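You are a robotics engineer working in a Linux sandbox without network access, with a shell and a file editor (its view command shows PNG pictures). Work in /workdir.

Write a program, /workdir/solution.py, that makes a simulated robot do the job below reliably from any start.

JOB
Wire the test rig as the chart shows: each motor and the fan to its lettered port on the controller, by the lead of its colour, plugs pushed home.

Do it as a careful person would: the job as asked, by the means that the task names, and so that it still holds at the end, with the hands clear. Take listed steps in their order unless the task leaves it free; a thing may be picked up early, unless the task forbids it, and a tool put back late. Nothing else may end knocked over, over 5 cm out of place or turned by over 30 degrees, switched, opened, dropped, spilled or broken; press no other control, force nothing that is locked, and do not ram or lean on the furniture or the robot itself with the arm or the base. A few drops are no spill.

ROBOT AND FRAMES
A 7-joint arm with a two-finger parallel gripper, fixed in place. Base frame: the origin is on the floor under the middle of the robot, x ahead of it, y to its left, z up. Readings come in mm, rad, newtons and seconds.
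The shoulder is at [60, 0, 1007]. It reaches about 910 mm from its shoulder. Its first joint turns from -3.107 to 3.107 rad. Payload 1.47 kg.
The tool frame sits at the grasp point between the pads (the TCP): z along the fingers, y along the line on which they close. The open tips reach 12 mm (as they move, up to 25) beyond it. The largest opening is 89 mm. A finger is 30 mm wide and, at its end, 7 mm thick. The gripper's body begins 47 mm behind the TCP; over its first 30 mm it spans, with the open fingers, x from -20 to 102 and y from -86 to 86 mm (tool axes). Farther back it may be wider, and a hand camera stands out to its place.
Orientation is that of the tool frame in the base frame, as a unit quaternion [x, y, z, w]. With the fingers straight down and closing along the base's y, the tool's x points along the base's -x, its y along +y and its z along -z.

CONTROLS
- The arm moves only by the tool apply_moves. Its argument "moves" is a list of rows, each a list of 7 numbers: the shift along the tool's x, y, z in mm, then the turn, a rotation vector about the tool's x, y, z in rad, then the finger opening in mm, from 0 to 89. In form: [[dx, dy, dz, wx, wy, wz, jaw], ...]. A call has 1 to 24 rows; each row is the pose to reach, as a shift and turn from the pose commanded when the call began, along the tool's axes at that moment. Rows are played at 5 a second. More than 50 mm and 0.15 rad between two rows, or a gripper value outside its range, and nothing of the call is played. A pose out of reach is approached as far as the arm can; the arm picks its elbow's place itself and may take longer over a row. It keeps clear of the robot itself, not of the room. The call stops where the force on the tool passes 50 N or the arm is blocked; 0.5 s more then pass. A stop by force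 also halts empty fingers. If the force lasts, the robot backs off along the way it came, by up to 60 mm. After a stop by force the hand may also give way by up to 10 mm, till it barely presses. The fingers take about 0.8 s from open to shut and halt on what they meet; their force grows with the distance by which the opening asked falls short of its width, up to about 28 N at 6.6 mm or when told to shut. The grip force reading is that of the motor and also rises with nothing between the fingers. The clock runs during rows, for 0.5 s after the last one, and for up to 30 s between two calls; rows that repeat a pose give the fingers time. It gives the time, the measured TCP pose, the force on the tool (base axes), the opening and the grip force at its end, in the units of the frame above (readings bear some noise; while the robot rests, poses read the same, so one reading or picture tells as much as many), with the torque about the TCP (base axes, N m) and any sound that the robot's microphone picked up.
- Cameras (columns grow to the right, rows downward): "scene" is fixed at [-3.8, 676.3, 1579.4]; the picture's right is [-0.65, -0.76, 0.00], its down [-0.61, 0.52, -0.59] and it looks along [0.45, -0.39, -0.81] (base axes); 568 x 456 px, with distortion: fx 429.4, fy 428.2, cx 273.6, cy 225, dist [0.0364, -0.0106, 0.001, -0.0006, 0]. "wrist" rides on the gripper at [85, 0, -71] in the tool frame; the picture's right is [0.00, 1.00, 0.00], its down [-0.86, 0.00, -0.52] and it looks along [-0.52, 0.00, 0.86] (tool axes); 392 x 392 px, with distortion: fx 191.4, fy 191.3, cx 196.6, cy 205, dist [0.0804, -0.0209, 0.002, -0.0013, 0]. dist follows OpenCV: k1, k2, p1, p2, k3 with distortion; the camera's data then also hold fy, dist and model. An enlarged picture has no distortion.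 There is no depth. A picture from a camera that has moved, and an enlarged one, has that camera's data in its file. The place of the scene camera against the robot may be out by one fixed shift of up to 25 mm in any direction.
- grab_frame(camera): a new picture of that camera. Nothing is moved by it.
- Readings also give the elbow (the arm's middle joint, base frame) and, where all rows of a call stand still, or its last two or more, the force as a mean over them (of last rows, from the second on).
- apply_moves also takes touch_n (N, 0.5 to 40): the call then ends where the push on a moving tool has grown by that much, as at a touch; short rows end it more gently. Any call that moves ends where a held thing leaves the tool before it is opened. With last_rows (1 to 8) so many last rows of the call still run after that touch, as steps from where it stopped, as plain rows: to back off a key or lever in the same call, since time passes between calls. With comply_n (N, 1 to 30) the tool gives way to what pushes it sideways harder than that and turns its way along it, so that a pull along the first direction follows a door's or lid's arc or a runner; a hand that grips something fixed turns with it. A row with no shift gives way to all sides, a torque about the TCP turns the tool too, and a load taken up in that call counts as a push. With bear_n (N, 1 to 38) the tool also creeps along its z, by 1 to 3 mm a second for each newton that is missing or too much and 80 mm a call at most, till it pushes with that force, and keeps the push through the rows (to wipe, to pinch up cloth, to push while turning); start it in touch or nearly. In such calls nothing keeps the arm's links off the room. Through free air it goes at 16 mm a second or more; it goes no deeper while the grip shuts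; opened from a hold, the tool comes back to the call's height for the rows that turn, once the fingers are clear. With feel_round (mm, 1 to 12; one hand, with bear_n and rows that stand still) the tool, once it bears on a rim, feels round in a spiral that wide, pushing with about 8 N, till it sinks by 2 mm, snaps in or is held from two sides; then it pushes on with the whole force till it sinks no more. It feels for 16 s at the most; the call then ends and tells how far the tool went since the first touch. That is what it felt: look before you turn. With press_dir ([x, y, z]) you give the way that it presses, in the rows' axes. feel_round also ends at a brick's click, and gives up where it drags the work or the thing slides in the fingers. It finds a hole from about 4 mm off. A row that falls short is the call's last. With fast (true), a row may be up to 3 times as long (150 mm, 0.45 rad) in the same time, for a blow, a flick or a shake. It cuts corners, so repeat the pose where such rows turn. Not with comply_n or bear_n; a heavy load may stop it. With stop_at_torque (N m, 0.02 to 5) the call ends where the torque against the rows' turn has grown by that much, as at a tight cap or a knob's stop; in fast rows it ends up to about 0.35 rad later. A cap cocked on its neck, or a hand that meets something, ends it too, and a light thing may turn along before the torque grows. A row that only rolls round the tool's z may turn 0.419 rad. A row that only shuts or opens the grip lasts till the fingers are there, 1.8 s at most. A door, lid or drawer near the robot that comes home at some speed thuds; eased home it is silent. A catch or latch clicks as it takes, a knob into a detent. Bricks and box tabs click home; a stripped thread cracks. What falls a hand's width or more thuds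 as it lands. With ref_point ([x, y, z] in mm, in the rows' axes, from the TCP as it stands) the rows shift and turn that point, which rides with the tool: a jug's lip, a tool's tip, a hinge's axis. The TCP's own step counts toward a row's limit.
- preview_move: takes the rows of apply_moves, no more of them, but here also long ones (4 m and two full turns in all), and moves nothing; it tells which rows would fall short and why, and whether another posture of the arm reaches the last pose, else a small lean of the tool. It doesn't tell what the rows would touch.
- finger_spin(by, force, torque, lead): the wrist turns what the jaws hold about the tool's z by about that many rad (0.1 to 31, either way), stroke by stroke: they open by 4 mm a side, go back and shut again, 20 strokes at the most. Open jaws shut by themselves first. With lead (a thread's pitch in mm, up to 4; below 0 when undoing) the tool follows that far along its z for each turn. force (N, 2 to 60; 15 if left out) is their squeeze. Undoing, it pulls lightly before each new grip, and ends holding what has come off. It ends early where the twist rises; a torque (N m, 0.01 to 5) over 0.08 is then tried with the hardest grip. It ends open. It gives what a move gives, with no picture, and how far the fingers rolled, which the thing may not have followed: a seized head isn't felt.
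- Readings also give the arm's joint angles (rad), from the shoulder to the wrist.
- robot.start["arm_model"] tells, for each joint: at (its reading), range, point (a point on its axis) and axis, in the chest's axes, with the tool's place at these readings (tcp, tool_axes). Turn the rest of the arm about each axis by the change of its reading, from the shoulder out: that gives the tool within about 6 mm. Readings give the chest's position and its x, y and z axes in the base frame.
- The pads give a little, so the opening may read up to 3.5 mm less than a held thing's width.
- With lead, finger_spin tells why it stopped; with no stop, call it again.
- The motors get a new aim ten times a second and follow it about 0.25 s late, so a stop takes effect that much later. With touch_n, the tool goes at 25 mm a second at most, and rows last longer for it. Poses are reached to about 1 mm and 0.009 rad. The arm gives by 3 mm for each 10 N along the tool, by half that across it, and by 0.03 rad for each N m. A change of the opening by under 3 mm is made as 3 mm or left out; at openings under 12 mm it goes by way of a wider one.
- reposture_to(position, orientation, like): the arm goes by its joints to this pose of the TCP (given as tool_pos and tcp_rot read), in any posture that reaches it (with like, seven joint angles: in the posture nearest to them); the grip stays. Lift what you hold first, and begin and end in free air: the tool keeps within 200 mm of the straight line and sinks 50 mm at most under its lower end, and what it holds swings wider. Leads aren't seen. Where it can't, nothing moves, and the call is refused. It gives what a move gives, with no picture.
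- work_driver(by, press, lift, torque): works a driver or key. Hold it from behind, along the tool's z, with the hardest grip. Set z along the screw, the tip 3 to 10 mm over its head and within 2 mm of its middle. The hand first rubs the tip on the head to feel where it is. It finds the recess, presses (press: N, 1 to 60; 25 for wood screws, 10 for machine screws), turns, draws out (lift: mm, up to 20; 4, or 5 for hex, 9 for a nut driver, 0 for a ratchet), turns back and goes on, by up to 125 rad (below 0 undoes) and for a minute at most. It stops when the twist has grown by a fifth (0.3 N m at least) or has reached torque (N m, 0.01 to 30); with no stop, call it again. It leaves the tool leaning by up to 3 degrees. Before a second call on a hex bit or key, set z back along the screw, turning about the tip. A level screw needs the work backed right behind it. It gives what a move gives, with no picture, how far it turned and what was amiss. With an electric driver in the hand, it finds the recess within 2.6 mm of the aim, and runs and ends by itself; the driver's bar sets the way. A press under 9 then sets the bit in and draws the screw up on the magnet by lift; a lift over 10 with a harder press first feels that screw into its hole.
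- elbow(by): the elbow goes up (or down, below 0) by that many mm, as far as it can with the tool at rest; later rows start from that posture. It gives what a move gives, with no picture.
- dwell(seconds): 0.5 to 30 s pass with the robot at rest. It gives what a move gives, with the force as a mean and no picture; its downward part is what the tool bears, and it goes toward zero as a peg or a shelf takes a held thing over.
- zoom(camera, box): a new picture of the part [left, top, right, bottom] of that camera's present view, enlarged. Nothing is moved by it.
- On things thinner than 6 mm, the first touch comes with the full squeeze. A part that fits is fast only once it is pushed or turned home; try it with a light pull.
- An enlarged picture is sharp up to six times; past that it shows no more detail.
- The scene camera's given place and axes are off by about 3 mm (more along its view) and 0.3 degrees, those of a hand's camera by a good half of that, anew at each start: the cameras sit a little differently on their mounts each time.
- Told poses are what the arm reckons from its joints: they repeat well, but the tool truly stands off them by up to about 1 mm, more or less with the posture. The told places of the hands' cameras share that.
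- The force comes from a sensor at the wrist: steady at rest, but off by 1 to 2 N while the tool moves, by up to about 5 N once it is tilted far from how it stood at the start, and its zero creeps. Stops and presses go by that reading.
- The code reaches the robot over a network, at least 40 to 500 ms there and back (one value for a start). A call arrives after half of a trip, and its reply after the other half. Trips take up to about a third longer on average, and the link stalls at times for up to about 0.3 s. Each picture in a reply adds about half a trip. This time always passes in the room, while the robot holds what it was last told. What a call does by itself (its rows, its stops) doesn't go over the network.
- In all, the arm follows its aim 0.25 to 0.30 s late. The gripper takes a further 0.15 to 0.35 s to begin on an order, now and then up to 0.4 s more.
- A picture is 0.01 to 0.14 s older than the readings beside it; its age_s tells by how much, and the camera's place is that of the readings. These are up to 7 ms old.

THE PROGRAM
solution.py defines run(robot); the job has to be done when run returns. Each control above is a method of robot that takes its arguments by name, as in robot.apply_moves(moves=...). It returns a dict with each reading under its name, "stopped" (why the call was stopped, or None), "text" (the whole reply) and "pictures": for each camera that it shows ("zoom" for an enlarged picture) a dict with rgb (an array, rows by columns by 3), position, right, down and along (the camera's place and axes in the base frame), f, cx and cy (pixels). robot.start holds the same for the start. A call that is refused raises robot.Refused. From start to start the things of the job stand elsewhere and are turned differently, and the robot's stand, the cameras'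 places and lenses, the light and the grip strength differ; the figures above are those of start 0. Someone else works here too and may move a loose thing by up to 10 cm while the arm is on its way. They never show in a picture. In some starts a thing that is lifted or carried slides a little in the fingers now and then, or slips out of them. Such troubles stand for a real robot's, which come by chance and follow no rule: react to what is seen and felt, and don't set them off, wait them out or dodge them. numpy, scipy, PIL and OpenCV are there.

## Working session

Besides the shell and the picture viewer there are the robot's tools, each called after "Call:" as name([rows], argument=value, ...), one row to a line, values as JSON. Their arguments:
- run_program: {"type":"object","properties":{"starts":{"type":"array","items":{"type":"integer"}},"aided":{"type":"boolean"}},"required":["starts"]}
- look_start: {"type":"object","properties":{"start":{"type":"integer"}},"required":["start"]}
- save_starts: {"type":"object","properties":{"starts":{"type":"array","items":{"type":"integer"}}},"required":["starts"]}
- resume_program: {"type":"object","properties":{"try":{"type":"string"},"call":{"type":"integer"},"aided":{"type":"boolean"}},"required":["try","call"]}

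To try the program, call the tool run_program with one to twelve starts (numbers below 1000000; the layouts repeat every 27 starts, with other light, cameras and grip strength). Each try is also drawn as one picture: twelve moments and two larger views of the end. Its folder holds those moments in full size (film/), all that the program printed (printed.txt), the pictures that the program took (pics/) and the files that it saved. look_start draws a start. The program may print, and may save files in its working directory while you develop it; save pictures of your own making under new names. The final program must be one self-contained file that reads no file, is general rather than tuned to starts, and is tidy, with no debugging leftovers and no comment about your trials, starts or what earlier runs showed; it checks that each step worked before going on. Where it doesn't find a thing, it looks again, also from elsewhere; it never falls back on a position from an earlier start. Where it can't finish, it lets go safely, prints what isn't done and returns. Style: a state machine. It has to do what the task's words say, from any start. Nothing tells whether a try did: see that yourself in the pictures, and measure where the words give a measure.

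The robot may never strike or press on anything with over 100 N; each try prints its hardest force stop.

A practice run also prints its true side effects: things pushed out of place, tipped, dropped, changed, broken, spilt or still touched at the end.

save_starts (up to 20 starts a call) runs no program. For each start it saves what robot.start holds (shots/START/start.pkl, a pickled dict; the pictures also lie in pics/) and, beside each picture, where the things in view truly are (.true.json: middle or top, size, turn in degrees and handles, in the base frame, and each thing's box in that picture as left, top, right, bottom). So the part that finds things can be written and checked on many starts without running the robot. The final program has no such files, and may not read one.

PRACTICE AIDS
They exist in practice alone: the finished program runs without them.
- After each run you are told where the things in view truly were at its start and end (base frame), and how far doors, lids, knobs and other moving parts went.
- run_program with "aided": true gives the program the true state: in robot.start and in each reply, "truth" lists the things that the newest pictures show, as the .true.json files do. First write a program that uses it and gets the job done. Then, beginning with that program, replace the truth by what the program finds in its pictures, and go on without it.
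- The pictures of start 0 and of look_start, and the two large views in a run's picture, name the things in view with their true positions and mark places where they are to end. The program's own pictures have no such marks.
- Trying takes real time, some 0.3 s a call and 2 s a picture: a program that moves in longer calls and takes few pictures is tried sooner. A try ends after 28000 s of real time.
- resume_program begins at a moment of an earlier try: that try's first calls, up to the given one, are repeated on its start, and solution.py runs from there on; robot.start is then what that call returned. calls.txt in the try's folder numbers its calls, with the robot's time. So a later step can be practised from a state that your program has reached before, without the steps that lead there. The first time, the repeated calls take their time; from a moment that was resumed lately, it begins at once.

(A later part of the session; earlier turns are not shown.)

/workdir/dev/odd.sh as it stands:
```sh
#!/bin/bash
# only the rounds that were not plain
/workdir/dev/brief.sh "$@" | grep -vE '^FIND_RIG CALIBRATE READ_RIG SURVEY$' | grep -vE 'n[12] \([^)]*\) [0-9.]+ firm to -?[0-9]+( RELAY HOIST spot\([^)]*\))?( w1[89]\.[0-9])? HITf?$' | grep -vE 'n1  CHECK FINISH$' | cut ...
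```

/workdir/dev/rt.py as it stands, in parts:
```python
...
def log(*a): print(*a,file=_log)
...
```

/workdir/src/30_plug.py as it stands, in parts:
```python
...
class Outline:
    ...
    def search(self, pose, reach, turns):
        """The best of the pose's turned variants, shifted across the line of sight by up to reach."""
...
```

```bash
cd /workdir && W=300 dev/odd.sh 041_start85 041_start86 041_start89 041_start90 041_start92 041_start93 041_start94 041_start98 041_start131
```

```text
== 041_start85
74 01 green n2 (-58 -156 h0) 0.0 firm to -79 HIT [fit005 seat 0.76]
154 03 red n2 (148 -54 h-6) 1.5 firm to 39 w18.9 MISS aim 0.5  err [ -0.2 -14.9  -0.5] F [ 0.  0. -0.] [(6, 5.9), (8, 4.8), (12, 3.6), (14, 3.1), (14, 1.4), (22, 0.6), (0, 14.9), 't10'] HIT
211 04 red n1 (-356 -36 h180) 0.0 firm to -274 UNHOOK HIT
352 07 yellow n2 (-234 132 h180) 5.3 firm to -39 RELAY HOIST spot(360 -100) PUT_DOWN
540 10 white n2 (-388 122 h-168) 9.0 weak to 0 RELAY w19.1 HOIST spot(430 -100) PUT_DOWN
638 11 white n2 (-8 -68 h168) 0.0 firm to 0 <'there is no room for the fingers')> RECOVER LET_GO
749 14 white n1  CHECK [fit077 seat 0.74] [fit080 seat 0.79] FINISH
== 041_start86
FIND_RIG <reposture refused> CALIBRATE READ_RIG <21.2 ["OOR: row 14 (row 14: the arm would meet the robot's body; short by 7.0 mm> <'a pose was out of reach')> RECOVER LET_GO FIND_RIG CALIBRATE READ_RIG SURVEY
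215 04 green n1 (-52 -146 h-12) 5.5 firm to -80 PUT_DOWN
369 07 red n1 (-380 -84 h168) 0.0 firm to -276 w12.0 PUT_DOWN
438 09 yellow n2 (328 162 h6) 0.8 firm to 275 RELAY HOIST spot(360 -100) PUT_DOWN
590 11 yellow n1 (390 -98 h18) 0.0 firm to 275 MISSf aim 0.5 felt err [-1.3 -3.2  1.8] F [ 13.  17. -10.] [(9, 7.6), (6, 2.9), (10, 2.8), (15, 2.6), (21, 2.5), (24, 2.2), (-17, 3.2), 't26'] HIT
760 13 white n1 (420 -114 h18) 0.0 firm to 366 w12.0 [fit073 held 0.79] PUT_DOWN
== 041_start89
263 06 red n1 (-228 -32 h138) 9.7 weak to -274 [fit033 held 0.79] UNHOOK PUT_DOWN
337 08 yellow n2 (-150 104 h180) 6.9 weak to -39 RELAY [fit043 held 0.77] HOIST spot(360 -100) PUT_DOWN
475 10 yellow n1 (368 -110 h18) 0.0 firm to 275 MISSf aim 0.5 felt err [ -2.7 -14.2   2.6] F [ 0. -0.  0.] [(7, 7.5), (11, 7.3), (15, 7.0), (2, 2.6), (6, 2.5), (12, 2.4), (15, 2.2), (19, 2.0), (21, 1.2), (25, 0.8), (0, 14.2), 't27'] HIT
540 11 white n2 (-308 162 h-174) 1.5 firm to 0 RELAY HOIST spot(430 -100) MISS aim 0.5  err [  1.2 -14.9  -0. ] F [ 0. -1.  0.] [(7, 7.5), (11, 6.3), (13, 5.8), (18, 5.5), (22, 5.1), (1, 14.9), 't8'] HITf
== 041_start90
103 02 green n1 (-356 -146 h174) 3.3 firm to -190 MISSf aim 0.5 felt err [  0.3 -14.5   2.2] F [ 0. -1.  0.] [(8, 7.7), (2, 1.0), (7, 0.8), (13, 0.7), (16, 0.5), (19, 0.1), (23, -0.2), (1, 14.5), 't21'] HIT
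202 04 red n1 (-334 -20 h168) 0.0 firm to -275 UNHOOK HITf
438 08 yellow n1 (378 -104 h24) 0.0 firm to 275 w12.0 PUT_DOWN
506 10 white n2 (242 146 h-6) 0.0 firm to 365 RELAY HOIST spot(430 -100) MISS aim 0.5  err [  1.5 -14.9   0.8] F [ 1. -2.  0.] [(7, 6.5), (10, 5.8), (12, 5.2), (16, 4.3), (22, 4.1), (25, 3.9), (2, 14.9), 't9'] [fit060 held 0.79] HITf
687 12 white n1  CHECK [fit076 seat 0.67] FINISH
== 041_start92
349 06 red n1 (-380 -104 h162) 0.0 firm to -274 w12.0 PUT_DOWN
416 08 yellow n2 (-146 114 h-174) 1.5 firm to -39 RELAY HOIST spot(360 -100) PUT_DOWN
561 10 yellow n1 (368 -116 h18) 0.0 firm to 275 HIT [fit057 seat 0.79]
601 11 white n2 (242 154 h-0) 2.3 firm to 365 RELAY HOIST spot(430 -100) PUT_DOWN
792 14 white n1  CHECK [fit077 seat 0.79] FINISH
== 041_start93
62 01 green n2 (-330 -140 h-162) 0.0 firm to -189 RELAY HOIST spot(-290 -110) HIT [fit006 seat 0.79]
338 07 yellow n2 (-172 104 h180) 3.8 firm to -39 RELAY HOIST spot(360 -100) MISS aim 0.5  err [  0.3 -15.5   1. ] F [ 0. -0. -0.] [(5, 6.3), (8, 4.8), (11, 4.0), (16, 3.3), (19, 3.0), (22, 1.6), (0, 15.5), 't9'] MISS aim 2.5  err [ -0.9 -14.3   1.8] F [0. 0. 0.] [(6, 6.6), (9, 5.4), (12, 4.3), (15, 
594 10 white n1 (392 -112 h30) 0.0 firm to 364 PUT_DOWN
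== 041_start94
326 06 red n1 (162 -108 h12) 0.0 firm to 39 <'the plug is not where it was')> RECOVER LET_GO
485 09 yellow n1 (370 -112 h18) 0.0 firm to 275 w12.0 PUT_DOWN
518 10 yellow n1 (416 -88 h12) 4.0 firm to 275 [fit054 held 0.73] MISSf aim 0.5 felt err [ -0.8 -14.7   2.8] F [ 0.  0. -0.] [(9, 8.2), (1, 4.1), (6, 4.1), (10, 4.0), (13, 3.8), (17, 3.4), (21, 2.9), (0, 14.7), 't23'] HITf
580 11 white n2 (-252 198 h174) 0.0 firm to 0 RELAY [fit061 held 0.79] HOIST spot(430 -100) HIT
== 041_start98
335 06 red n1 (-296 -42 h174) 1.5 firm to -275 w12.2 [fit034 held 0.78] PUT_DOWN
373 07 red n1 (-344 -72 h-168) 4.0 firm to -275 w12.2 STRAIGHTEN PUT_DOWN
574 10 yellow n1 (378 -104 h12) 0.0 firm to 274 MISSf aim 0.5 felt err [ -1.8 -14.9   0.8] F [ 0.  0. -0.] [(6, 7.1), (9, 7.0), (14, 6.6), (1, 3.2), (4, 3.2), (9, 3.0), (12, 2.9), (15, 2.9), (17, 2.6), (21, 2.2), (0, 14.9), 't22'] HIT
636 11 white n2 (292 212 h12) 1.9 firm to 0 SNAG DRAW_CLEAR
679 12 white n3  PUSH_BACK
== 041_start131
74 01 green n2 (-126 -40 h12) 4.8 firm to -79 HIT [fit005 seat 0.79]
112 02 green n1 (-370 -112 h-174) 9.8 weak to -189 [fit009 held 0.77] PUT_DOWN
143 03 green n1 (-396 -78 h180) 9.4 weak to -189 [fit013 held 0.76] PUT_DOWN
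213 05 blue n2 (394 -76 h-6) 0.0 firm to 189 RELAY [fit023 held 0.78] HOIST spot(320 -100) PUT_DOWN
685 12 white n2 (-226 222 h-174) 1.5 firm to 0 SNAG DRAW_CLEAR
729 13 white n3  PUSH_BACK
759 15 white n2 (-212 236 h168) 1.5 firm to 0 TUG TUG <805.6 [13.4 9.1 -5.2]> PUT_DOWN
816 16 white n3  PUSH_BACK
```

```bash
cd /workdir && cat dev/show.sh; dev/show.sh 041_start88 200 580 220
```

```text
#!/bin/bash
awk -v a=$2 -v b=$3 '/^[0-9]+ [A-Z]/{t=$1} t>=a&&t<b' /workdir/runs/$1/log.txt | sed 's/  */ /g' | grep -v "${5:-zzzz}" | cut -c1-${4:-175}
207 INSERT blue
 fit022 held 0.98 (190.8 -52.8 69.5 h89 u-0 r0) moved [-0. -0. -0.] intool [ 9.3 0.4 21.2] pitch 3.7 roll 0.4
 PUSH HIT True blue socket [190.2 -0.1 40.4] aim 0.5 err [-0.6 0.5 -0.1] F [ -1. -11. -0.] [(7, 7.2), (10, 7.1), (9, 4.7), (12, 4.3), (15, 3.4), (11, -0.5), 't7']
218 RELEASE blue
 fit023 seat 1.00 (190.0 -11.9 40.9 h90 u-0 r-0) moved [2.7 0.2 0.5] intool [94.9 0.9 95.4] pitch 21.8 roll 0.2
223 CHOOSE blue
 plan05 red ['(-352.0 -32.0 6.0 h180 u0 r0)', '(162.0 -56.0 6.0 h0 u0 r0)'] take (162.0 -56.0 6.0 h0 u0 r0) cost 0.0 firm to 39 
233 PICK red
 fit024 look 0.76 (161.6 -57.4 4.8 h-3 u-1 r2) moved [-0.4 -1.4 -1.2] intool [ 3.3 2.6 111.3] pitch 5.2 roll -1.5
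 fit025 look 0.68 (162.2 -57.3 5.4 h-3 u-18 r2) moved [0.6 0.2 0.7] intool [ 7.3 0.4 56.2] pitch 21.4 roll -1.6
 fit026 look 0.99 (161.5 -57.6 5.2 h-3 u0 r-0) moved [-0.6 -0.3 -0.4] intool [ 6.9 0.2 21.7] pitch -14.7 roll 0.3
 width 18.1 tool (160.1 -57.3 27.9 h-3 u-14 r180)
 fit027 held 0.96 (166.7 -58.5 65.7 h-3 u1 r-0) moved [ 0. -0.4 0.1] intool [ 6.9 0.4 21.6] pitch -14.8 roll 0.1
255 INSERT red
255 PUT_DOWN red
262 CHOOSE red
 plan06 red ['(-264.0 -36.0 6.0 h-174 u0 r0)', '(54.0 -120.0 6.0 h-24 u0 r0)'] take (54.0 -120.0 6.0 h-24 u0 r0) cost 0.1 firm to 39 
271 PICK red
 fit028 look 0.97 (52.6 -119.5 9.6 h-20 u1 r63) moved [-1.5 -0.1 3.6] intool [ 2.1 2. 108.3] pitch 3.7 roll -63.4
 fit029 look 0.91 (52.3 -119.5 9.7 h-19 u3 r63) moved [-0.4 0. 0.2] intool [ 8.9 7.3 59.1] pitch -174.0 roll -84.0
 fit030 look 0.84 (52.9 -121.6 10.3 h-19 u1 r62) moved [ 1.4 -0.3 1.8] intool [ 7.1 -2.4 24.2] pitch -176.9 roll -86.8
 width 11.9 tool (64.5 -111.8 30.7 h160 u1 r-153)
 fit031 held 0.76 (59.7 -111.4 68.2 h-19 u5 r63) moved [ 2.6 1.6 -0.5] intool [ 4.6 0.6 22.5] pitch -174.0 roll -84.0
297 INSERT red
297 PUT_DOWN red
309 CHOOSE red
 plan07 red ['(-216.0 -30.0 6.0 h-168 u0 r0)', '(20.0 -108.0 6.0 h-54 u0 r0)'] take (20.0 -108.0 6.0 h-54 u0 r0) cost 0.0 firm to 39 RELAY
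318 PICK red
 fit032 look 0.98 (19.5 -107.8 8.6 h-51 u0 r92) moved [-0.5 -0.3 2.6] intool [ 4.9 2.8 108.4] pitch 3.7 roll -85.8
 fit033 look 0.99 (19.4 -107.7 8.2 h-52 u0 r93) moved [-0.1 -0.3 0. ] intool [ 7.7 -0.4 52.7] pitch 4.4 roll -84.6
 fit034 look 0.99 (20.0 -107.8 8.7 h-52 u1 r93) moved [ 0.4 0.4 -0.4] intool [ 9.6 0.3 17.6] pitch 3.4 roll -85.6
 width 11.9 tool (13.4 -99.1 25.6 h-52 u4 r-180)
 fit035 held 0.90 (19.1 -108.1 68.3 h-52 u1 r89) moved [ 0.4 -0.4 0.5] intool [10. 0.4 18.1] pitch 3.4 roll -86.3
338 HOIST red
346 LAY red
 fit036 held 0.91 (-374.3 -41.1 557.2 h89 u15 r95) moved [-0. -0.6 -0. ] intool [10. 0.4 18.7] pitch -4.1 roll -85.9
 spot (-360.0 -100.0 6.0 h180 u0 r0)
398 PAY_OUT red
413 INSERT red
413 PUT_DOWN red
424 CHOOSE red
 plan08 red ['(-298.0 -136.0 6.0 h-120 u0 r0)', '(-274.0 -146.0 6.0 h-96 u0 r0)'] take (-274.0 -146.0 6.0 h-96 u0 r0) cost 1.4 firm to 39 
433 PICK red
 fit037 look 0.93 (-274.3 -143.6 9.4 h-93 u1 r108) moved [-2.4 -0.5 3.4] intool [ 1.8 0.3 107.2] pitch 3.8 roll -71.8
 fit038 look 0.91 (-273.1 -143.7 9.7 h-94 u2 r108) moved [ 0.1 -0.2 -1.2] intool [ 8.3 -3.6 58.3] pitch -173.9 roll -83.9
 SETBACK Setback('the fingers met something') 
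453 RECOVER red
453 LET_GO red
456 CHOOSE red
 plan09 red ['(-296.0 -134.0 6.0 h-120 u0 r0)', '(-272.0 -146.0 6.0 h-96 u0 r0)'] take (-296.0 -134.0 6.0 h-120 u0 r0) cost 0.0 firm to -275 RELAY
466 PICK red
 fit039 look 0.98 (-296.7 -134.2 7.6 h-119 u0 r-19) moved [ 0.5 -0.5 1.6] intool [ 6.6 1.8 108.8] pitch 3.8 roll 19.4
 fit040 look 1.00 (-296.9 -134.4 8.5 h-119 u0 r-21) moved [ 0.3 -0.4 0.8] intool [ 7.9 -4.7 58.7] pitch 3.9 roll 1.7
 fit041 look 0.36 (-294.5 -134.4 9.7 h-122 u-1 r35) moved [-1.2 1.6 1.9] intool [ 8. -2.3 23.3] pitch 6.0 roll -55.7
 SETBACK Setback('the plug is not where it was') 
484 RECOVER red
484 LET_GO red
488 CHOOSE red
 plan10 red ['(-304.0 -130.0 6.0 h-120 u0 r0)', '(-280.0 -144.0 6.0 h-114 u0 r0)'] take (-304.0 -130.0 6.0 h-120 u0 r0) cost 6.1 firm to -275 RELAY
498 PICK red
 fit042 look 1.00 (-304.2 -129.2 5.9 h-124 u0 r-3) moved [-0.6 -0.5 -0.1] intool [ 3.7 1.4 110.9] pitch 3.9 roll 3.2
 fit043 look 0.99 (-304.2 -129.4 6.1 h-124 u0 r-3) moved [0.2 0. 0.2] intool [ 8. -0.4 56. ] pitch 3.7 roll 2.6
 SETBACK Setback('the fingers met something') 
511 RECOVER red
511 LET_GO red
514 CHOOSE red
 plan11 red ['(-304.0 -130.0 6.0 h-120 u0 r0)', '(-278.0 -146.0 6.0 h-114 u0 r0)'] take (-278.0 -146.0 6.0 h-114 u0 r0) cost 4.0 firm to 39 RELAY
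524 PICK red
 fit044 look 0.98 (-278.6 -145.3 9.7 h-112 u1 r-71) moved [-0.4 -0.8 3.7] intool [ 4.2 2. 106.8] pitch 3.7 roll 71.0
 fit045 look 1.00 (-278.2 -145.5 9.6 h-112 u0 r-71) moved [0. 0.3 0.4] intool [ 7.5 3.7 59.6] pitch 4.4 roll 85.5
 SETBACK Setback('the fingers met something') 
542 RECOVER red
542 LET_GO red
544 CHOOSE red
 plan12 red ['(-302.0 -130.0 6.0 h-126 u0 r0)', '(-278.0 -148.0 6.0 h-114 u0 r0)'] take (-302.0 -130.0 6.0 h-126 u0 r0) cost 8.0 firm to -275 RELAY
554 PICK red
 fit046 look 0.99 (-302.9 -129.9 7.4 h-122 u0 r-18) moved [ 0.4 -0.8 1.4] intool [ 6.7 1.3 108.9] pitch 3.5 roll 18.1
 fit047 look 1.00 (-303.3 -129.9 8.3 h-122 u1 r-20) moved [ 0.2 -0.6 0.8] intool [ 8.5 -5. 59.2] pitch 3.6 roll 1.5
 fit048 look 0.78 (-308.3 -126.1 6.6 h-127 u1 r-3) moved [-0.6 -5.4 -3.7] intool [ 7.8 4.4 31.9] pitch 4.9 roll -16.7
 width 0.0 tool (-290.3 -125.3 34.4 h-121 u4 r160)
 SETBACK Setback('the fingers did not close on the plug alone') 
572 RECOVER red
572 LET_GO red
576 CHOOSE red
 plan13 yellow ['(-242.0 108.0 6.0 h180 u0 r0)', '(268.0 104.0 6.0 h0 u0 r0)'] take (-242.0 108.0 6.0 h180 u0 r0) cost 0.0 firm to -40 RELAY
```

```bash
cd /workdir && cat dev/plans.py dev/fits.py; python3 dev/plans.py 041_start88:5,6,7,8,9,12
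```

```text
exec(open('/workdir/dev/lib.py').read())
ims=[]
for a in sys.argv[1:]:
    run,ns=a.split(':'); full=run.endswith('+'); run=run.rstrip('+')
    for n in ns.split(','):
        im=cv2.imread(f'/workdir/runs/{run}/plan{int(n):02d}.jpg'); im=im[(60 if full else 290):,40:]
        ims.append(txt(cv2.resize(im,None,fx=.62,fy=.62,interpolation=cv2.INTER_AREA),f'{run} {n}'))
cv2.imwrite('/workdir/v/a.png',grid(ims,2))
exec(open('/workdir/dev/lib.py').read())
def LF(run,n):
    d=L(f'/workdir/runs/{run}/fit{int(n):03d}.pkl'); v=d['view']; v['rgb']=cv2.imdecode(v['rgb'],1); v['hidden']=np.zeros(v['shape'],bool); d['view']=LD(v)
    d['parts']=[Part(*p) for p in d['parts']]; return d
if __name__=='__main__' and len(sys.argv)>1:
    ims=[]
    for a in sys.argv[1:]:
        run,ns=a.split(':')
        for n in ns.split(','):
            d=LF(run,n); ims.append(txt(draw(d['view'],d['pose'],d['parts']),'%s %s %s'%(run,n,np.round(d['seen'],2))))
    cv2.imwrite('/workdir/v/a.png',grid(ims,4))
```

View /workdir/v/a.png

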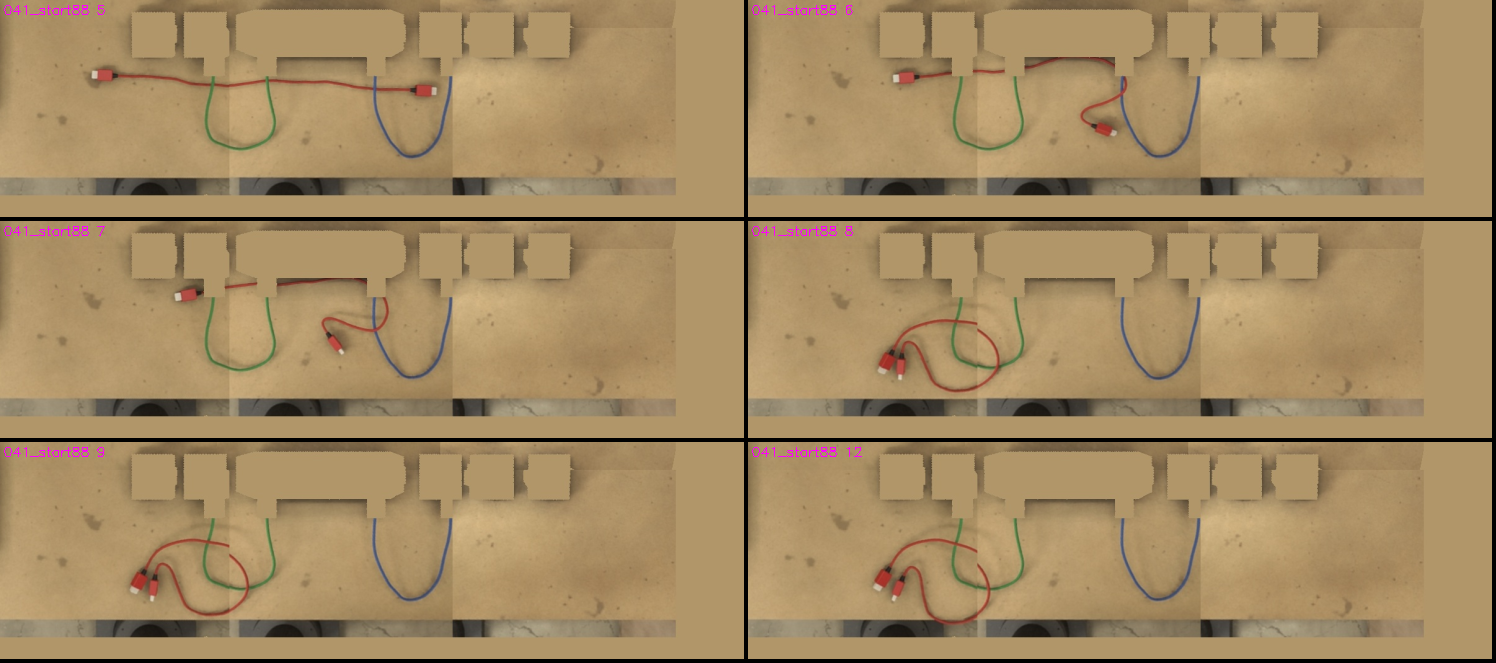

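```bash
cd /workdir && dev/show.sh 041_start88 1090 1175 260; awk '$1>1125 && $1<1152' runs/041_start88/joints.txt | cut -c1-170
```

```text
1092 CHOOSE red
 plan26 red ['(-290.0 -66.0 6.0 h-144 u0 r0)', '(-278.0 -128.0 6.0 h-108 u0 r0)'] take (-278.0 -128.0 6.0 h-108 u0 r0) cost 0.0 firm to 39 
1102 PICK red
 fit089 look 0.95 (-278.1 -127.1 9.3 h-106 u0 r103) moved [-0.9 -0.4 3.3] intool [ 4.9 1.6 107.7] pitch 3.8 roll -76.3
 fit090 look 1.00 (-278.0 -127.4 8.9 h-106 u-0 r103) moved [ 0.3 -0.4 -0. ] intool [ 8.3 2.6 56.8] pitch 4.3 roll -85.7
 fit091 look 1.00 (-278.2 -127.6 9.3 h-106 u0 r103) moved [0.2 0.4 0. ] intool [ 8.6 -0.8 21.5] pitch 3.5 roll -86.5
 width 11.9 tool (-280.8 -116.4 29.4 h-107 u4 r-167)
 fit092 held 0.99 (-281.6 -124.5 69.2 h-106 u1 r102) moved [-0.1 0. 0.4] intool [ 8.6 0.4 21.5] pitch 3.2 roll -86.5
1122 INSERT red
1122 PUT_DOWN red
 !! 1141.9 None ["out of reach, approached as far as the arm can: row 2 (row 2: the arm would meet the robot's body; short by 6.0 mm and 0.07 rad)"]
 SETBACK Setback('a pose was out of reach') 
1142 LET_GO red
 !! 1143.6 None ["out of reach, approached as far as the arm can: row 1 (row 1: the arm would meet the robot's body; short by 15.0 mm and 0.0 rad)"]
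 !! 1144.5 None ["out of reach, approached as far as the arm can: row 1 (row 1: the arm would meet the robot's body; short by 11.0 mm and 0.122 rad)"]
1144 CHOOSE red
 !! 1145.4 None ["out of reach, approached as far as the arm can: row 1 (row 1: the arm would meet the robot's body; short by 43.0 mm and 0.0 rad)"]
 !! 1147.3 the force on the tool passed its limit at 50 N (the readings are from after the stop); the commanded pose is now the measured one ['heard: pop']
 SETBACK Setback('the force on the tool passed its limit at 50 N (the readings are from after the stop); the commanded pose is now the measured one') 
1147 RECOVER red
1147 LET_GO red
1151 CHOOSE red
 plan27 red ['(-290.0 -66.0 6.0 h-144 u0 r0)', '(-278.0 -128.0 6.0 h-108 u0 r0)', '(-240.0 -100.0 19.3 h0 u-0 r137)']
1151 CHECK red
 fit093 seat 0.00 (-190.6 -13.1 40.0 h90 u-0 r0) moved [1.3 0.5 0.5] intool [ 96.3 0.8 100. ] pitch 16.7 roll -0.0
 fit094 seat 0.00 (-190.4 -13.0 40.1 h94 u0 r0) moved [1.4 0.3 0.5] intool [ 95.9 -29. 100.9] pitch 17.1 roll -1.0
 fit095 seat 0.00 (-190.9 -12.9 39.9 h92 u0 r0) moved [1.5 0.9 0.4] intool [ 95.9 29.9 101. ] pitch 17.1 roll -0.9
 fit096 seat 0.79 (-79.7 -11.9 40.0 h91 u-0 r0) moved [ 2.2 -0.2 0.5] intool [96.1 1.9 95.5] pitch 21.9 roll -0.3
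 fit097 seat 0.90 (-39.9 -11.9 40.5 h90 u-0 r-0) moved [ 2.6 -0.3 0.7] intool [95.6 1.8 95.5] pitch 21.9 roll -0.0
 fit098 seat 0.90 (-0.0 -12.0 40.8 h90 u-0 r-0) moved [2.7 0.1 0.9] intool [96.5 1.5 96. ] pitch 22.3 roll 0.4
 fit099 seat 0.90 (79.4 -12.3 40.5 h88 u-0 r-0) moved [2.7 0.7 0.8] intool [96.4 -0.8 95.9] pitch 22.0 roll 0.5
 fit100 seat 0.97 (190.6 -11.7 41.1 h91 u-0 r0) moved [ 2.8 -0.4 0.7] intool [95. 2.5 95.2] pitch 22.1 roll -0.3
 fit101 seat 1.00 (274.9 -11.5 40.8 h90 u-0 r-0) moved [2.8 0.3 0.8] intool [96.6 0.9 95.4] pitch 22.2 roll 0.0
 fit102 seat 0.89 (365.1 -11.9 41.0 h90 u-0 r-0) moved [2.3 0.1 0.8] intool [95.4 0.7 94.8] pitch 22.2 roll -0.0
1172 CHOOSE white
 plan28 green ['(-212.0 -22.0 6.0 h102 u0 r0)'] take (-212.0 -22.0 6.0 h102 u0 r0) cost 0.0 firm to -190 
1128.4 put_down 0.298 -0.19 -0.038 2.532 -0.094 0.874 0.019 | 404.0 79.0 870.0 | 316.52 -0.06 | 56.9 -3.0 1305.1 | 0.987 0.152 -0.033 0.037
1134.8 put_down -0.147 0.283 0.686 3.046 0.656 -0.939 1.426 | 404.0 65.0 801.0 | 149.15 2.17 | 183.9 15.2 1277.0 | -0.656 0.664 -0.267 0.24
1135.7 put_down -0.082 0.557 0.585 3.014 0.59 -1.293 1.442 | 404.0 65.0 792.0 | 152.97 2.45 | 253.9 12.9 1231.8 | -0.64 0.651 -0.305 0.272
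1137.1 put_down -0.059 0.681 0.524 2.976 0.536 -1.379 1.442 | 404.0 65.0 773.0 | 163.42 2.56 | 280.8 13.0 1206.0 | -0.64 0.651 -0.304 0.273
1138.5 put_down -0.061 0.681 0.524 2.976 0.536 -1.379 1.442 | 404.0 65.0 773.0 | 163.47 2.56 | 280.8 13.0 1206.0 | -0.64 0.651 -0.304 0.273
1140.8 put_down 1.332 0.565 -0.709 3.145 0.295 -1.056 2.175 | 382.0 66.0 793.0 | 133.9 2.56 | 138.0 177.0 1232.7 | -0.64 0.651 -0.305 0.271
1141.9 put_down 1.463 0.117 -0.846 3.143 0.548 -0.712 1.702 | 381.0 66.0 806.0 | 129.01 2.19 | 107.0 63.9 1294.2 | -0.657 0.672 -0.256 0.226
1142.8 let_go 1.463 0.122 -0.845 3.142 0.55 -0.71 1.705 | 382.0 67.0 806.0 | 129.51 2.19 | 106.9 66.0 1294.0 | -0.658 0.671 -0.257 0.226
1143.6 let_go 1.463 0.122 -0.845 3.142 0.548 -0.712 1.705 | 382.0 67.0 806.0 | 129.49 2.19 | 106.9 66.0 1294.0 | -0.658 0.671 -0.257 0.226
1144.5 let_go 1.463 0.122 -0.845 3.142 0.548 -0.712 1.705 | 382.0 67.0 806.0 | 129.49 2.19 | 106.9 66.0 1294.0 | -0.658 0.671 -0.257 0.226
1145.4 choose 1.463 0.122 -0.845 3.142 0.548 -0.71 1.705 | 382.0 67.0 806.0 | 129.49 2.19 | 106.9 66.0 1294.0 | -0.658 0.671 -0.257 0.226
1147.3 choose 0.794 0.253 -0.775 2.635 0.353 -0.124 1.089 | 518.0 -57.0 803.0 | 284.19 1.37 | 163.2 52.0 1281.1 | 0.751 -0.615 0.232 -0.067
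1149.0 let_go 0.801 0.258 -0.777 2.637 0.356 -0.126 1.093 | 518.0 -56.0 802.0 | 284.02 1.38 | 164.0 54.2 1281.0 | 0.75 -0.616 0.233 -0.066
1149.8 let_go 1.054 0.229 -1.018 2.662 0.393 -0.084 1.068 | 511.0 -53.0 815.0 | 276.24 1.38 | 145.1 58.9 1286.0 | 0.75 -0.616 0.232 -0.067
1150.9 let_go 1.796 0.286 -1.77 2.644 0.48 0.126 0.993 | 511.0 -53.0 869.0 | 279.1 1.35 | 94.0 82.0 1291.0 | 0.75 -0.615 0.234 -0.068
```

```bash
cd /workdir && python3 dev/plans.py 041_start91:7,8,9,10,11,12,13,14,17,18,21,22
```

```text
(no output)
```

View /workdir/v/a.png

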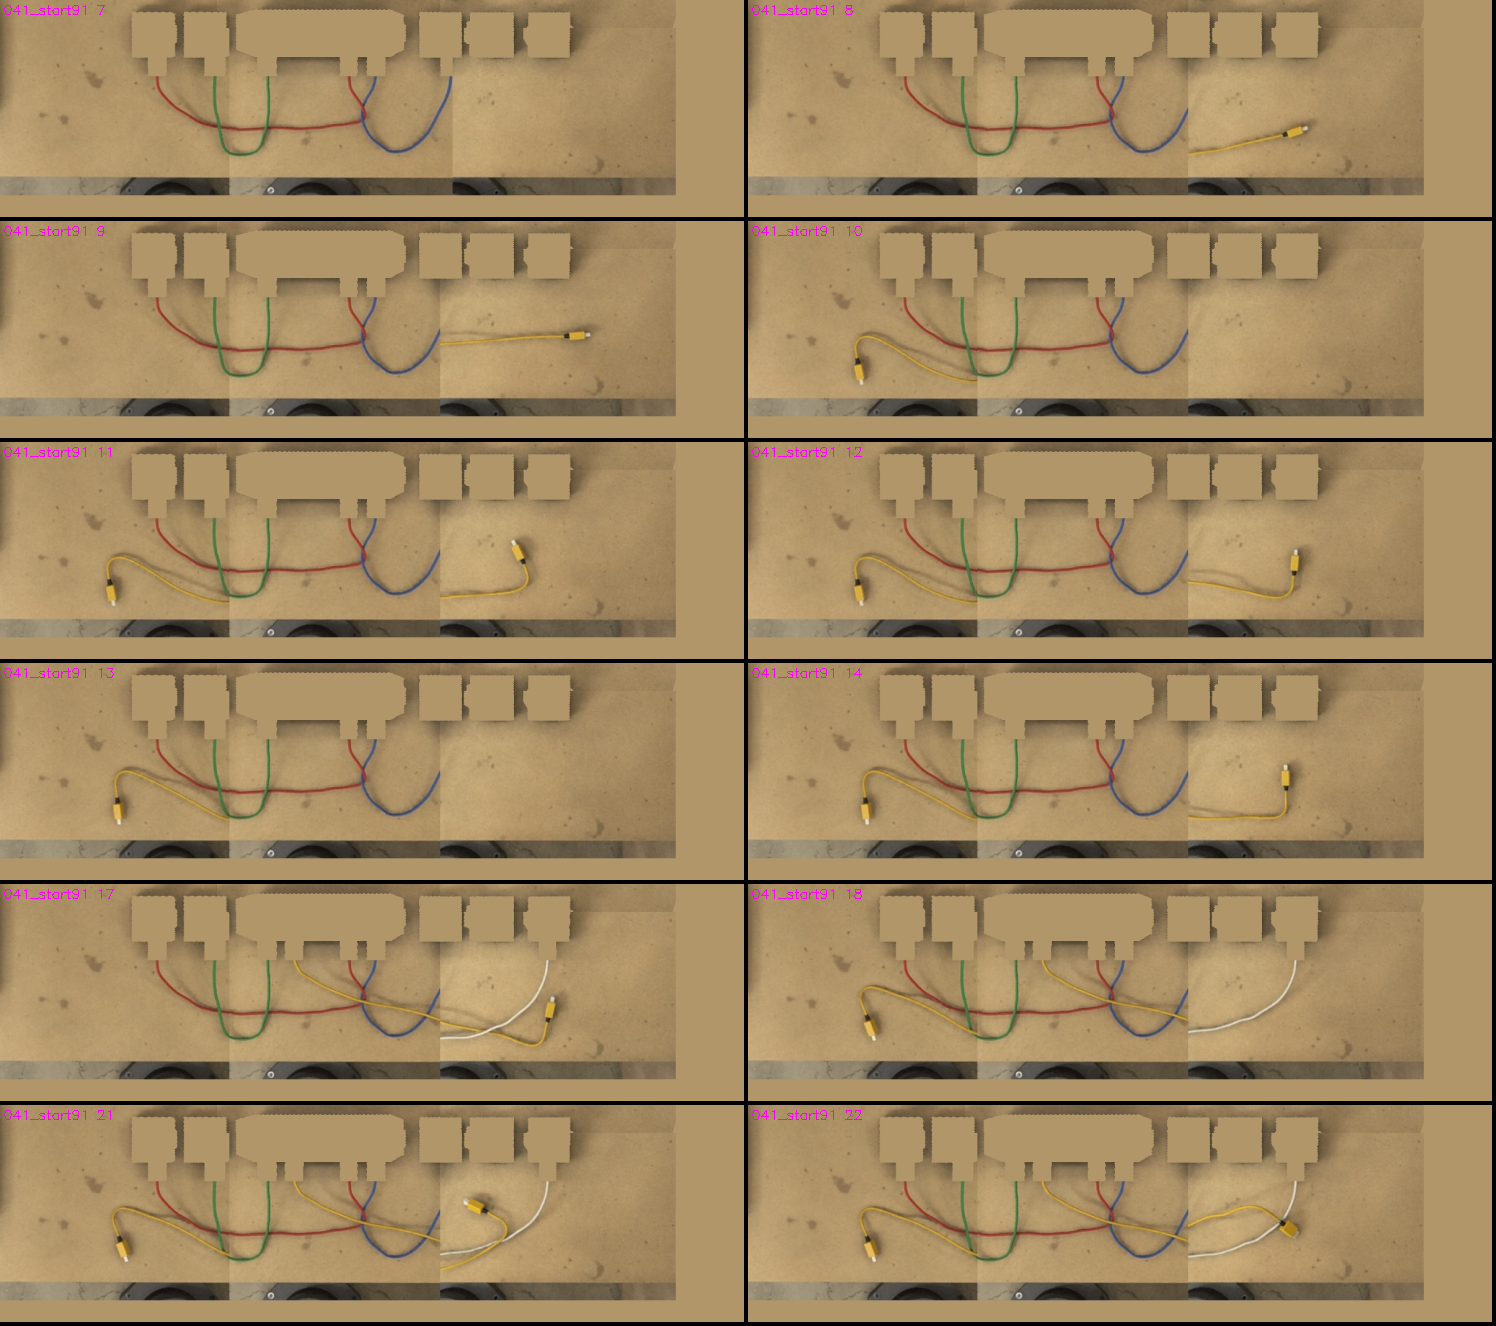

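```bash
cd /workdir && dev/show.sh 041_start91 330 850 150 'zzz' | grep -v 'look' | cut -c1-150
```

```text
330 INSERT red
 fit035 held 0.97 (39.9 -53.4 71.0 h90 u-0 r-0) moved [ 0.1 -0. 0.1] intool [ 8.3 0.2 20.7] pitch 1.5 roll 0.6
 PUSH HIT True red socket [39.7 -0.6 39.9] aim 0.5 err [ 0.2 1.3 -0.5] F [ -0. -10. 1.] [(6, 6.5), (10, 5.8), (10, 3.7), (14, 2.8), (10, -1.3), 't6']
340 RELEASE red
 fit036 seat 0.81 (39.8 -12.6 40.4 h90 u-0 r0) moved [ 2.5 -0.1 0.6] intool [93.4 -2.1 91.8] pitch 22.3 roll 0.0
345 CHOOSE red
 plan07 yellow ['(208.0 102.0 6.0 h-0 u0 r0)', '(-300.0 138.0 6.0 h174 u0 r0)'] take (-300.0 138.0 6.0 h174 u0 r0) cost 0.8 firm to -39 RELAY
359 PICK yellow
 width 18.0 tool (-289.8 136.2 26.8 h176 u12 r-180)
 fit040 held 1.00 (-299.0 137.3 66.6 h176 u1 r1) moved [ 0.1 -0.1 -0.2] intool [ 8.7 0.1 24.8] pitch 12.0 roll -0.6
377 HOIST yellow
386 LAY yellow
 fit041 held 0.88 (301.7 -115.4 599.4 h-173 u-45 r-24) moved [-0.1 -0. -0.1] intool [ 8.6 0.1 24.9] pitch 11.9 roll -0.7
 spot (360.0 -100.0 6.0 h-0 u0 r0)
420 PAY_OUT yellow
425 INSERT yellow
 fit042 held 0.96 (-41.9 -55.8 68.6 h91 u-0 r-0) moved [-0. 0. -0.1] intool [ 8.5 0.1 25. ] pitch 12.1 roll -0.6
 PUSH HIT True yellow socket [-39.9 0.2 39.3] aim 0.5 err [-0.2 0.8 0.2] F [ 0. -10. 0.] [(5, 6.1), (8, 4.8), (12, 3.8), (15, 3.2), (10, -0.8), 't6']
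433 RELEASE yellow
 fit043 seat 0.90 (-40.2 -12.1 39.7 h90 u-0 r0) moved [2.3 0.3 0.4] intool [93.5 -1.7 92.5] pitch 22.0 roll 0.2
438 CHOOSE yellow
 plan08 yellow ['(362.0 -122.0 6.0 h18 u0 r0)'] take (362.0 -122.0 6.0 h18 u0 r0) cost 0.0 firm to 274 
442 PICK yellow
 width 12.0 tool (351.8 -124.4 25.0 h18 u4 r-180)
 fit047 held 1.00 (359.1 -123.7 67.8 h18 u1 r89) moved [-0.7 0.1 0.1] intool [ 7.7 0.1 18.4] pitch 2.8 roll -87.2
458 INSERT yellow
458 PUT_DOWN yellow
467 CHOOSE yellow
 plan09 yellow ['(410.0 -94.0 6.0 h6 u0 r0)'] take (410.0 -94.0 6.0 h6 u0 r0) cost 4.0 firm to 274 
471 PICK yellow
 width 12.0 tool (398.8 -95.4 25.7 h5 u4 r-180)
 fit051 held 0.78 (407.2 -96.2 68.1 h4 u5 r90) moved [-1. 0.3 0.1] intool [ 8.3 0.1 18.5] pitch -0.4 roll -89.3
489 STRAIGHTEN yellow
508 PUT_DOWN yellow
520 CHOOSE yellow
 plan10 yellow ['(-340.0 -154.0 6.0 h-78 u0 r0)'] take (-340.0 -154.0 6.0 h-78 u0 r0) cost 0.0 firm to 274 
527 PICK yellow
537 UNPLUG yellow
 fit053 seat 0.93 (-38.8 -14.0 38.9 h95 u0 r0) moved [ 0.4 -1.1 -0.4] intool [91.6 -0.7 91. ] pitch 21.9 roll -2.0
 width 18.0 tool (-38.8 -24.8 58.4 h90 u6 r-180)
 !! 551.7 None ['heard: pop']
 fit054 held 0.90 (-38.5 -53.5 68.7 h92 u2 r-3) moved [ 0.3 -0.7 -1. ] intool [ 9.1 0.7 21.5] pitch 4.1 roll 2.8
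552 HOIST yellow
561 LAY yellow
 fit055 held 0.94 (251.6 -107.1 551.5 h-175 u-24 r-20) moved [-0.3 0.5 -0.5] intool [ 8.7 0.2 22. ] pitch 4.5 roll 0.7
 spot (300.0 -100.0 6.0 h-0 u0 r0)
600 PAY_OUT yellow
605 INSERT yellow
 fit056 held 0.98 (-42.4 -51.3 69.3 h91 u-0 r0) moved [-0.3 0.1 -0.3] intool [ 8.4 0.1 22.3] pitch 5.0 roll 0.4
 PUSH HIT True yellow socket [-39.9 0.2 39.3] aim 0.5 err [-0.2 1. 0.4] F [ -1. -14. 2.] [(4, 6.5), (9, 5.4), (11, 4.0), (13, 3.2), (10, 1.6), (14, -1
614 RELEASE yellow
 fit057 seat 0.90 (-39.9 -12.0 39.8 h90 u-0 r0) moved [2.3 0. 0.5] intool [93.8 -1.7 92.7] pitch 22.1 roll 0.0
619 CHOOSE yellow
 plan11 yellow ['(316.0 -88.0 6.0 h114 u0 r0)'] take (316.0 -88.0 6.0 h114 u0 r0) cost 0.0 firm to 274 
624 PICK yellow
 width 12.0 tool (319.6 -98.2 25.2 h115 u4 r180)
 fit061 held 0.88 (316.2 -88.8 68.2 h114 u1 r91) moved [-0.2 -0.2 -0.1] intool [10. -0.1 18.4] pitch 3.3 roll -86.6
642 INSERT yellow
642 PUT_DOWN yellow
656 CHOOSE yellow
 plan12 yellow ['(362.0 -106.0 6.0 h84 u0 r0)'] take (362.0 -106.0 6.0 h84 u0 r0) cost 4.0 firm to 274 
659 PICK yellow
 width 12.0 tool (360.4 -115.0 25.3 h85 u4 r180)
 fit065 held 0.93 (360.9 -106.5 68.2 h86 u1 r90) moved [-0.7 0.2 0. ] intool [ 8.8 0. 17.9] pitch 2.9 roll -87.1
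674 STRAIGHTEN yellow
698 PUT_DOWN yellow
710 CHOOSE yellow
 plan13 yellow ['(-330.0 -148.0 6.0 h-84 u0 r0)'] take (-330.0 -148.0 6.0 h-84 u0 r0) cost 4.0 firm to 274 
718 PICK yellow
727 UNPLUG yellow
 fit067 seat 0.95 (-38.6 -13.9 39.0 h95 u0 r-0) moved [ 0.5 -1.2 -0.3] intool [91.6 -0.9 91.7] pitch 22.0 roll -1.8
 width 18.0 tool (-38.6 -24.7 58.5 h90 u6 r180)
 !! 741.6 None ['heard: pop']
 fit068 held 0.94 (-39.0 -53.9 68.3 h90 u1 r-2) moved [ 0.1 -0.4 -0.2] intool [ 9. 0.4 20.7] pitch 5.1 roll 1.9
742 HOIST yellow
751 LAY yellow
 fit069 held 0.89 (308.8 -104.0 552.9 h-176 u-27 r-23) moved [ 0. 0.1 -0.2] intool [ 9. 0.3 20.9] pitch 1.4 roll 0.8
 spot (360.0 -100.0 6.0 h-0 u0 r0)
790 PAY_OUT yellow
795 INSERT yellow
 fit070 held 0.94 (-44.9 -54.2 71.7 h91 u-0 r1) moved [-0.1 0.2 -0.1] intool [ 8.9 0.1 21.1] pitch 1.8 roll 0.4
 PUSH HIT True yellow socket [-39.9 0.2 39.3] aim 0.5 err [-0.3 0.6 -0.1] F [ -1. -10. 2.] [(4, 7.3), (9, 5.5), (10, 4.3), (13, 3.6), (10, -0.6), 't6'
803 RELEASE yellow
 fit071 seat 0.87 (-39.8 -11.8 39.8 h90 u-0 r0) moved [ 2.5 -0.1 0.6] intool [94.7 -2.5 91.6] pitch 21.8 roll -0.2
808 CHOOSE yellow
 plan14 yellow ['(348.0 -96.0 6.0 h90 u0 r0)'] take (348.0 -96.0 6.0 h90 u0 r0) cost 4.0 firm to 274 
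812 PICK yellow
 width 12.0 tool (347.0 -105.3 25.2 h91 u4 r-180)
 fit075 held 0.90 (346.9 -96.5 67.5 h91 u0 r90) moved [ 0.4 -0.3 0. ] intool [ 9.3 0. 18.6] pitch 3.9 roll -86.1
830 INSERT yellow
830 PUT_DOWN yellow
841 CHOOSE yellow
 plan15 white ['(360.0 156.0 6.0 h-0 u0 r0)', '(-200.0 158.0 6.0 h180 u0 r0)'] take (-200.0 158.0 6.0 h180 u0 r0) cost 1.5 firm to 0 RELAY
```

```bash
cd /workdir && dev/show.sh 041_start99 660 900 330 | grep -v 'look' ; grep -n '!!\|FORCE' runs/041_start99/log.txt | cut -c1-200
```

```text
664 STRAIGHTEN yellow
701 PUT_DOWN yellow
715 CHOOSE yellow
 plan11 yellow ['(-318.0 -80.0 6.0 h18 u0 r0)'] take (-318.0 -80.0 6.0 h18 u0 r0) cost 0.0 firm to 275 
725 PICK yellow
 width 18.0 tool (-326.1 -79.0 29.0 h16 u4 r170)
 fit059 held 0.86 (-318.5 -75.5 67.4 h16 u1 r-9) moved [-0.1 1.2 -0.1] intool [ 8.6 -1.2 23. ] pitch 3.8 roll -0.5
747 INSERT yellow
 fit060 held 0.99 (274.7 -52.1 70.4 h90 u0 r-0) moved [-0. -0. 0.] intool [ 8.6 -1.2 23. ] pitch 3.9 roll -0.5
 PUSH MISS False yellow socket [275.2 0. 40. ] aim 0.5 felt err [ -1. -15.3 1.9] F [1. 1. 0.] [(5, 7.6), (10, 7.4), (13, 7.1), (0, 1.6), (4, 1.5), (10, 1.3), (14, 1.1), (17, 0.8), (20, 0.5), (23, -0.1), (-1, 15.3), 't23']
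 fit061 held 0.94 (274.3 -52.1 69.8 h90 u-1 r0) moved [ 0.1 -0. -0.1] intool [ 8.6 -1.1 23. ] pitch 4.6 roll -1.0
 PUSH MISS False yellow socket [275.2 0. 40. ] aim 2.5 felt err [ -0.8 -14.5 2.2] F [1. 1. 1.] [(6, 7.0), (10, 6.8), (15, 6.4), (1, 2.0), (5, 2.0), (11, 1.8), (13, 1.6), (18, 1.2), (19, 1.0), (24, 0.4), (-1, 14.5), 't23']
 fit062 held 0.94 (274.5 -51.6 68.8 h90 u-1 r-0) moved [-0.1 0. -0. ] intool [ 8.6 -1.1 23.1] pitch 5.6 roll -1.1
 PUSH MISS False yellow socket [275.2 0. 40. ] aim -1.5 felt err [-1.4 -3.8 0.3] F [ 14. 19. -10.] [(7, 7.4), (11, 7.1), (14, 6.5), (4, 3.8), (11, 3.7), (16, 3.5), (18, 3.4), (21, 2.9), (-19, 3.8), 't30']
831 PUT_DOWN yellow
 !! 832.6 stopped in row 2: the force on the tool passed its limit at 50 N (the readings are from after the stop); the commanded pose is now the measured one []
 SETBACK Setback('stopped in row 2: the force on the tool passed its limit at 50 N (the readings are from after the stop); the commanded pose is now the measured one') 
833 LET_GO yellow
839 CHOOSE yellow
 plan12 yellow ['(278.0 -36.0 6.0 h102 u0 r0)'] take (278.0 -36.0 6.0 h102 u0 r0) cost 0.3 firm to 275 
856 PICK yellow
 width 18.0 tool (281.4 -49.0 27.4 h99 u9 r180)
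 fit066 held 1.00 (277.6 -39.9 65.1 h99 u5 r1) moved [ 0.3 1.2 -0.5] intool [ 9. -1.2 22.6] pitch 4.4 roll -0.2
878 UNHOOK yellow
881 INSERT yellow
 fit067 held 0.95 (275.9 -51.7 70.6 h91 u0 r-0) moved [-0. -0.1 -0.1] intool [ 8.9 -1.2 22.7] pitch 4.4 roll 0.0
 PUSH HIT True yellow socket [275.2 0. 40. ] aim 0.5 felt err [-0.1 1.6 0.7] F [ 1. -1. 1.] [(5, 7.4), (12, 7.1), (1, -1.6), 't19']
153:   !! 832.6 stopped in row 2: the force on the tool passed its limit at 50 N (the readings are from after the stop); the commanded pose is now the measured one []
211:   !! 1100.5 None ['heard: pop']
```

```bash
cd /workdir && cat > dev/sidestat.py <<'E'
import sys,re,glob,collections
st=collections.Counter()
for f in sorted(sum((glob.glob(f'/workdir/runs/{p}*/log.txt') for p in sys.argv[1:]),[])):
    rounds=[];cur=None
    for l in open(f):
        w=l.split()
        if not w: continue
        if w[0].startswith('plan'):
            m=re.search(r'take \((\S+) (\S+) \S+ h(\S+)',l)
            cur=dict(c=w[1],n=l.split(']')[0].count('('),at=m and tuple(round(float(x)) for x in m.groups()),w=None,st=[]); rounds.append(cur)
        elif cur and w[0]=='width' and cur['w'] is None: cur['w']=float(w[1])
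        elif cur and re.match(r'\d+ [A-Z_]+',l): cur['st'].append(w[1])
    for c in 'red green blue yellow white'.split():
        rs=[r for r in rounds if r['c']==c and r['at']]
        seq=''.join(('S' if r['w'] and r['w']<14 else 'F' if r['w'] else 'x')+str(r['n'])+('h' if 'HOIST' in r['st'] else '')+('t' if 'STRAIGHTEN' in r['st'] else '')+' ' for r in rs)
        st[c,'all']+=1
        if 'S' in seq:
            st[c,seq.count('S')]+=1
            if seq.count('S')>1: print(f.split('/')[3],c,seq,[r['at'] for r in rs if r['w'] and r['w']<14][:4])
for k in sorted(st,key=str): print(k,st[k])
E
python3 dev/sidestat.py 020 022 023 031 032 040 041
```

```text
023_start48 white F2h S1 S1 F1 F1  [(418, -122, 24), (438, -98, 6)]
023_start53 yellow F2h F1h S1 S1 F1  [(304, -106, -18), (350, -98, -6)]
023_start56 white F2h S1 S1 F1  [(438, -112, 18), (432, -96, 6)]
031_start71 red F2 S1 S1 F1  [(-300, -42, 168), (-318, -84, -156)]
032_start60 blue F2h x2 F2 S1 S1 S1 S1 S1 S1 F1h S1 S1 S1 S1  [(6, -108, -162), (-24, -88, -174), (-30, -130, -174), (4, -98, 174)]
040_start74 yellow F2h S1 S1t F1  [(366, -114, 18), (420, -96, 0)]
041_start88 red F2 S2 S2h x2 x2 x2 x2 x2 x2 x2 x2 x2 x2 x2 x2 S2 F2h  [(54, -120, -24), (20, -108, -54), (-278, -128, -108)]
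041_start91 yellow F2h S1 S1t F1h S1 S1t F1h S1 S1t x1 x1 F1 x1 x1 F1 F1  [(362, -122, 18), (410, -94, 6), (316, -88, 114), (362, -106, 84)]
041_start98 red F2 S1 S1t F1  [(-296, -42, 174), (-344, -72, -168)]
041_start99 yellow F2h S1 S1t F1 F1  [(360, -114, 12), (416, -94, 0)]
('blue', 'all') 70
('blue', 10) 1
('green', 'all') 70
('green', 1) 1
('red', 'all') 70
('red', 1) 8
('red', 2) 2
('red', 3) 1
('white', 'all') 70
('white', 1) 5
('white', 2) 2
('yellow', 'all') 70
('yellow', 1) 14
('yellow', 2) 3
('yellow', 6) 1
```

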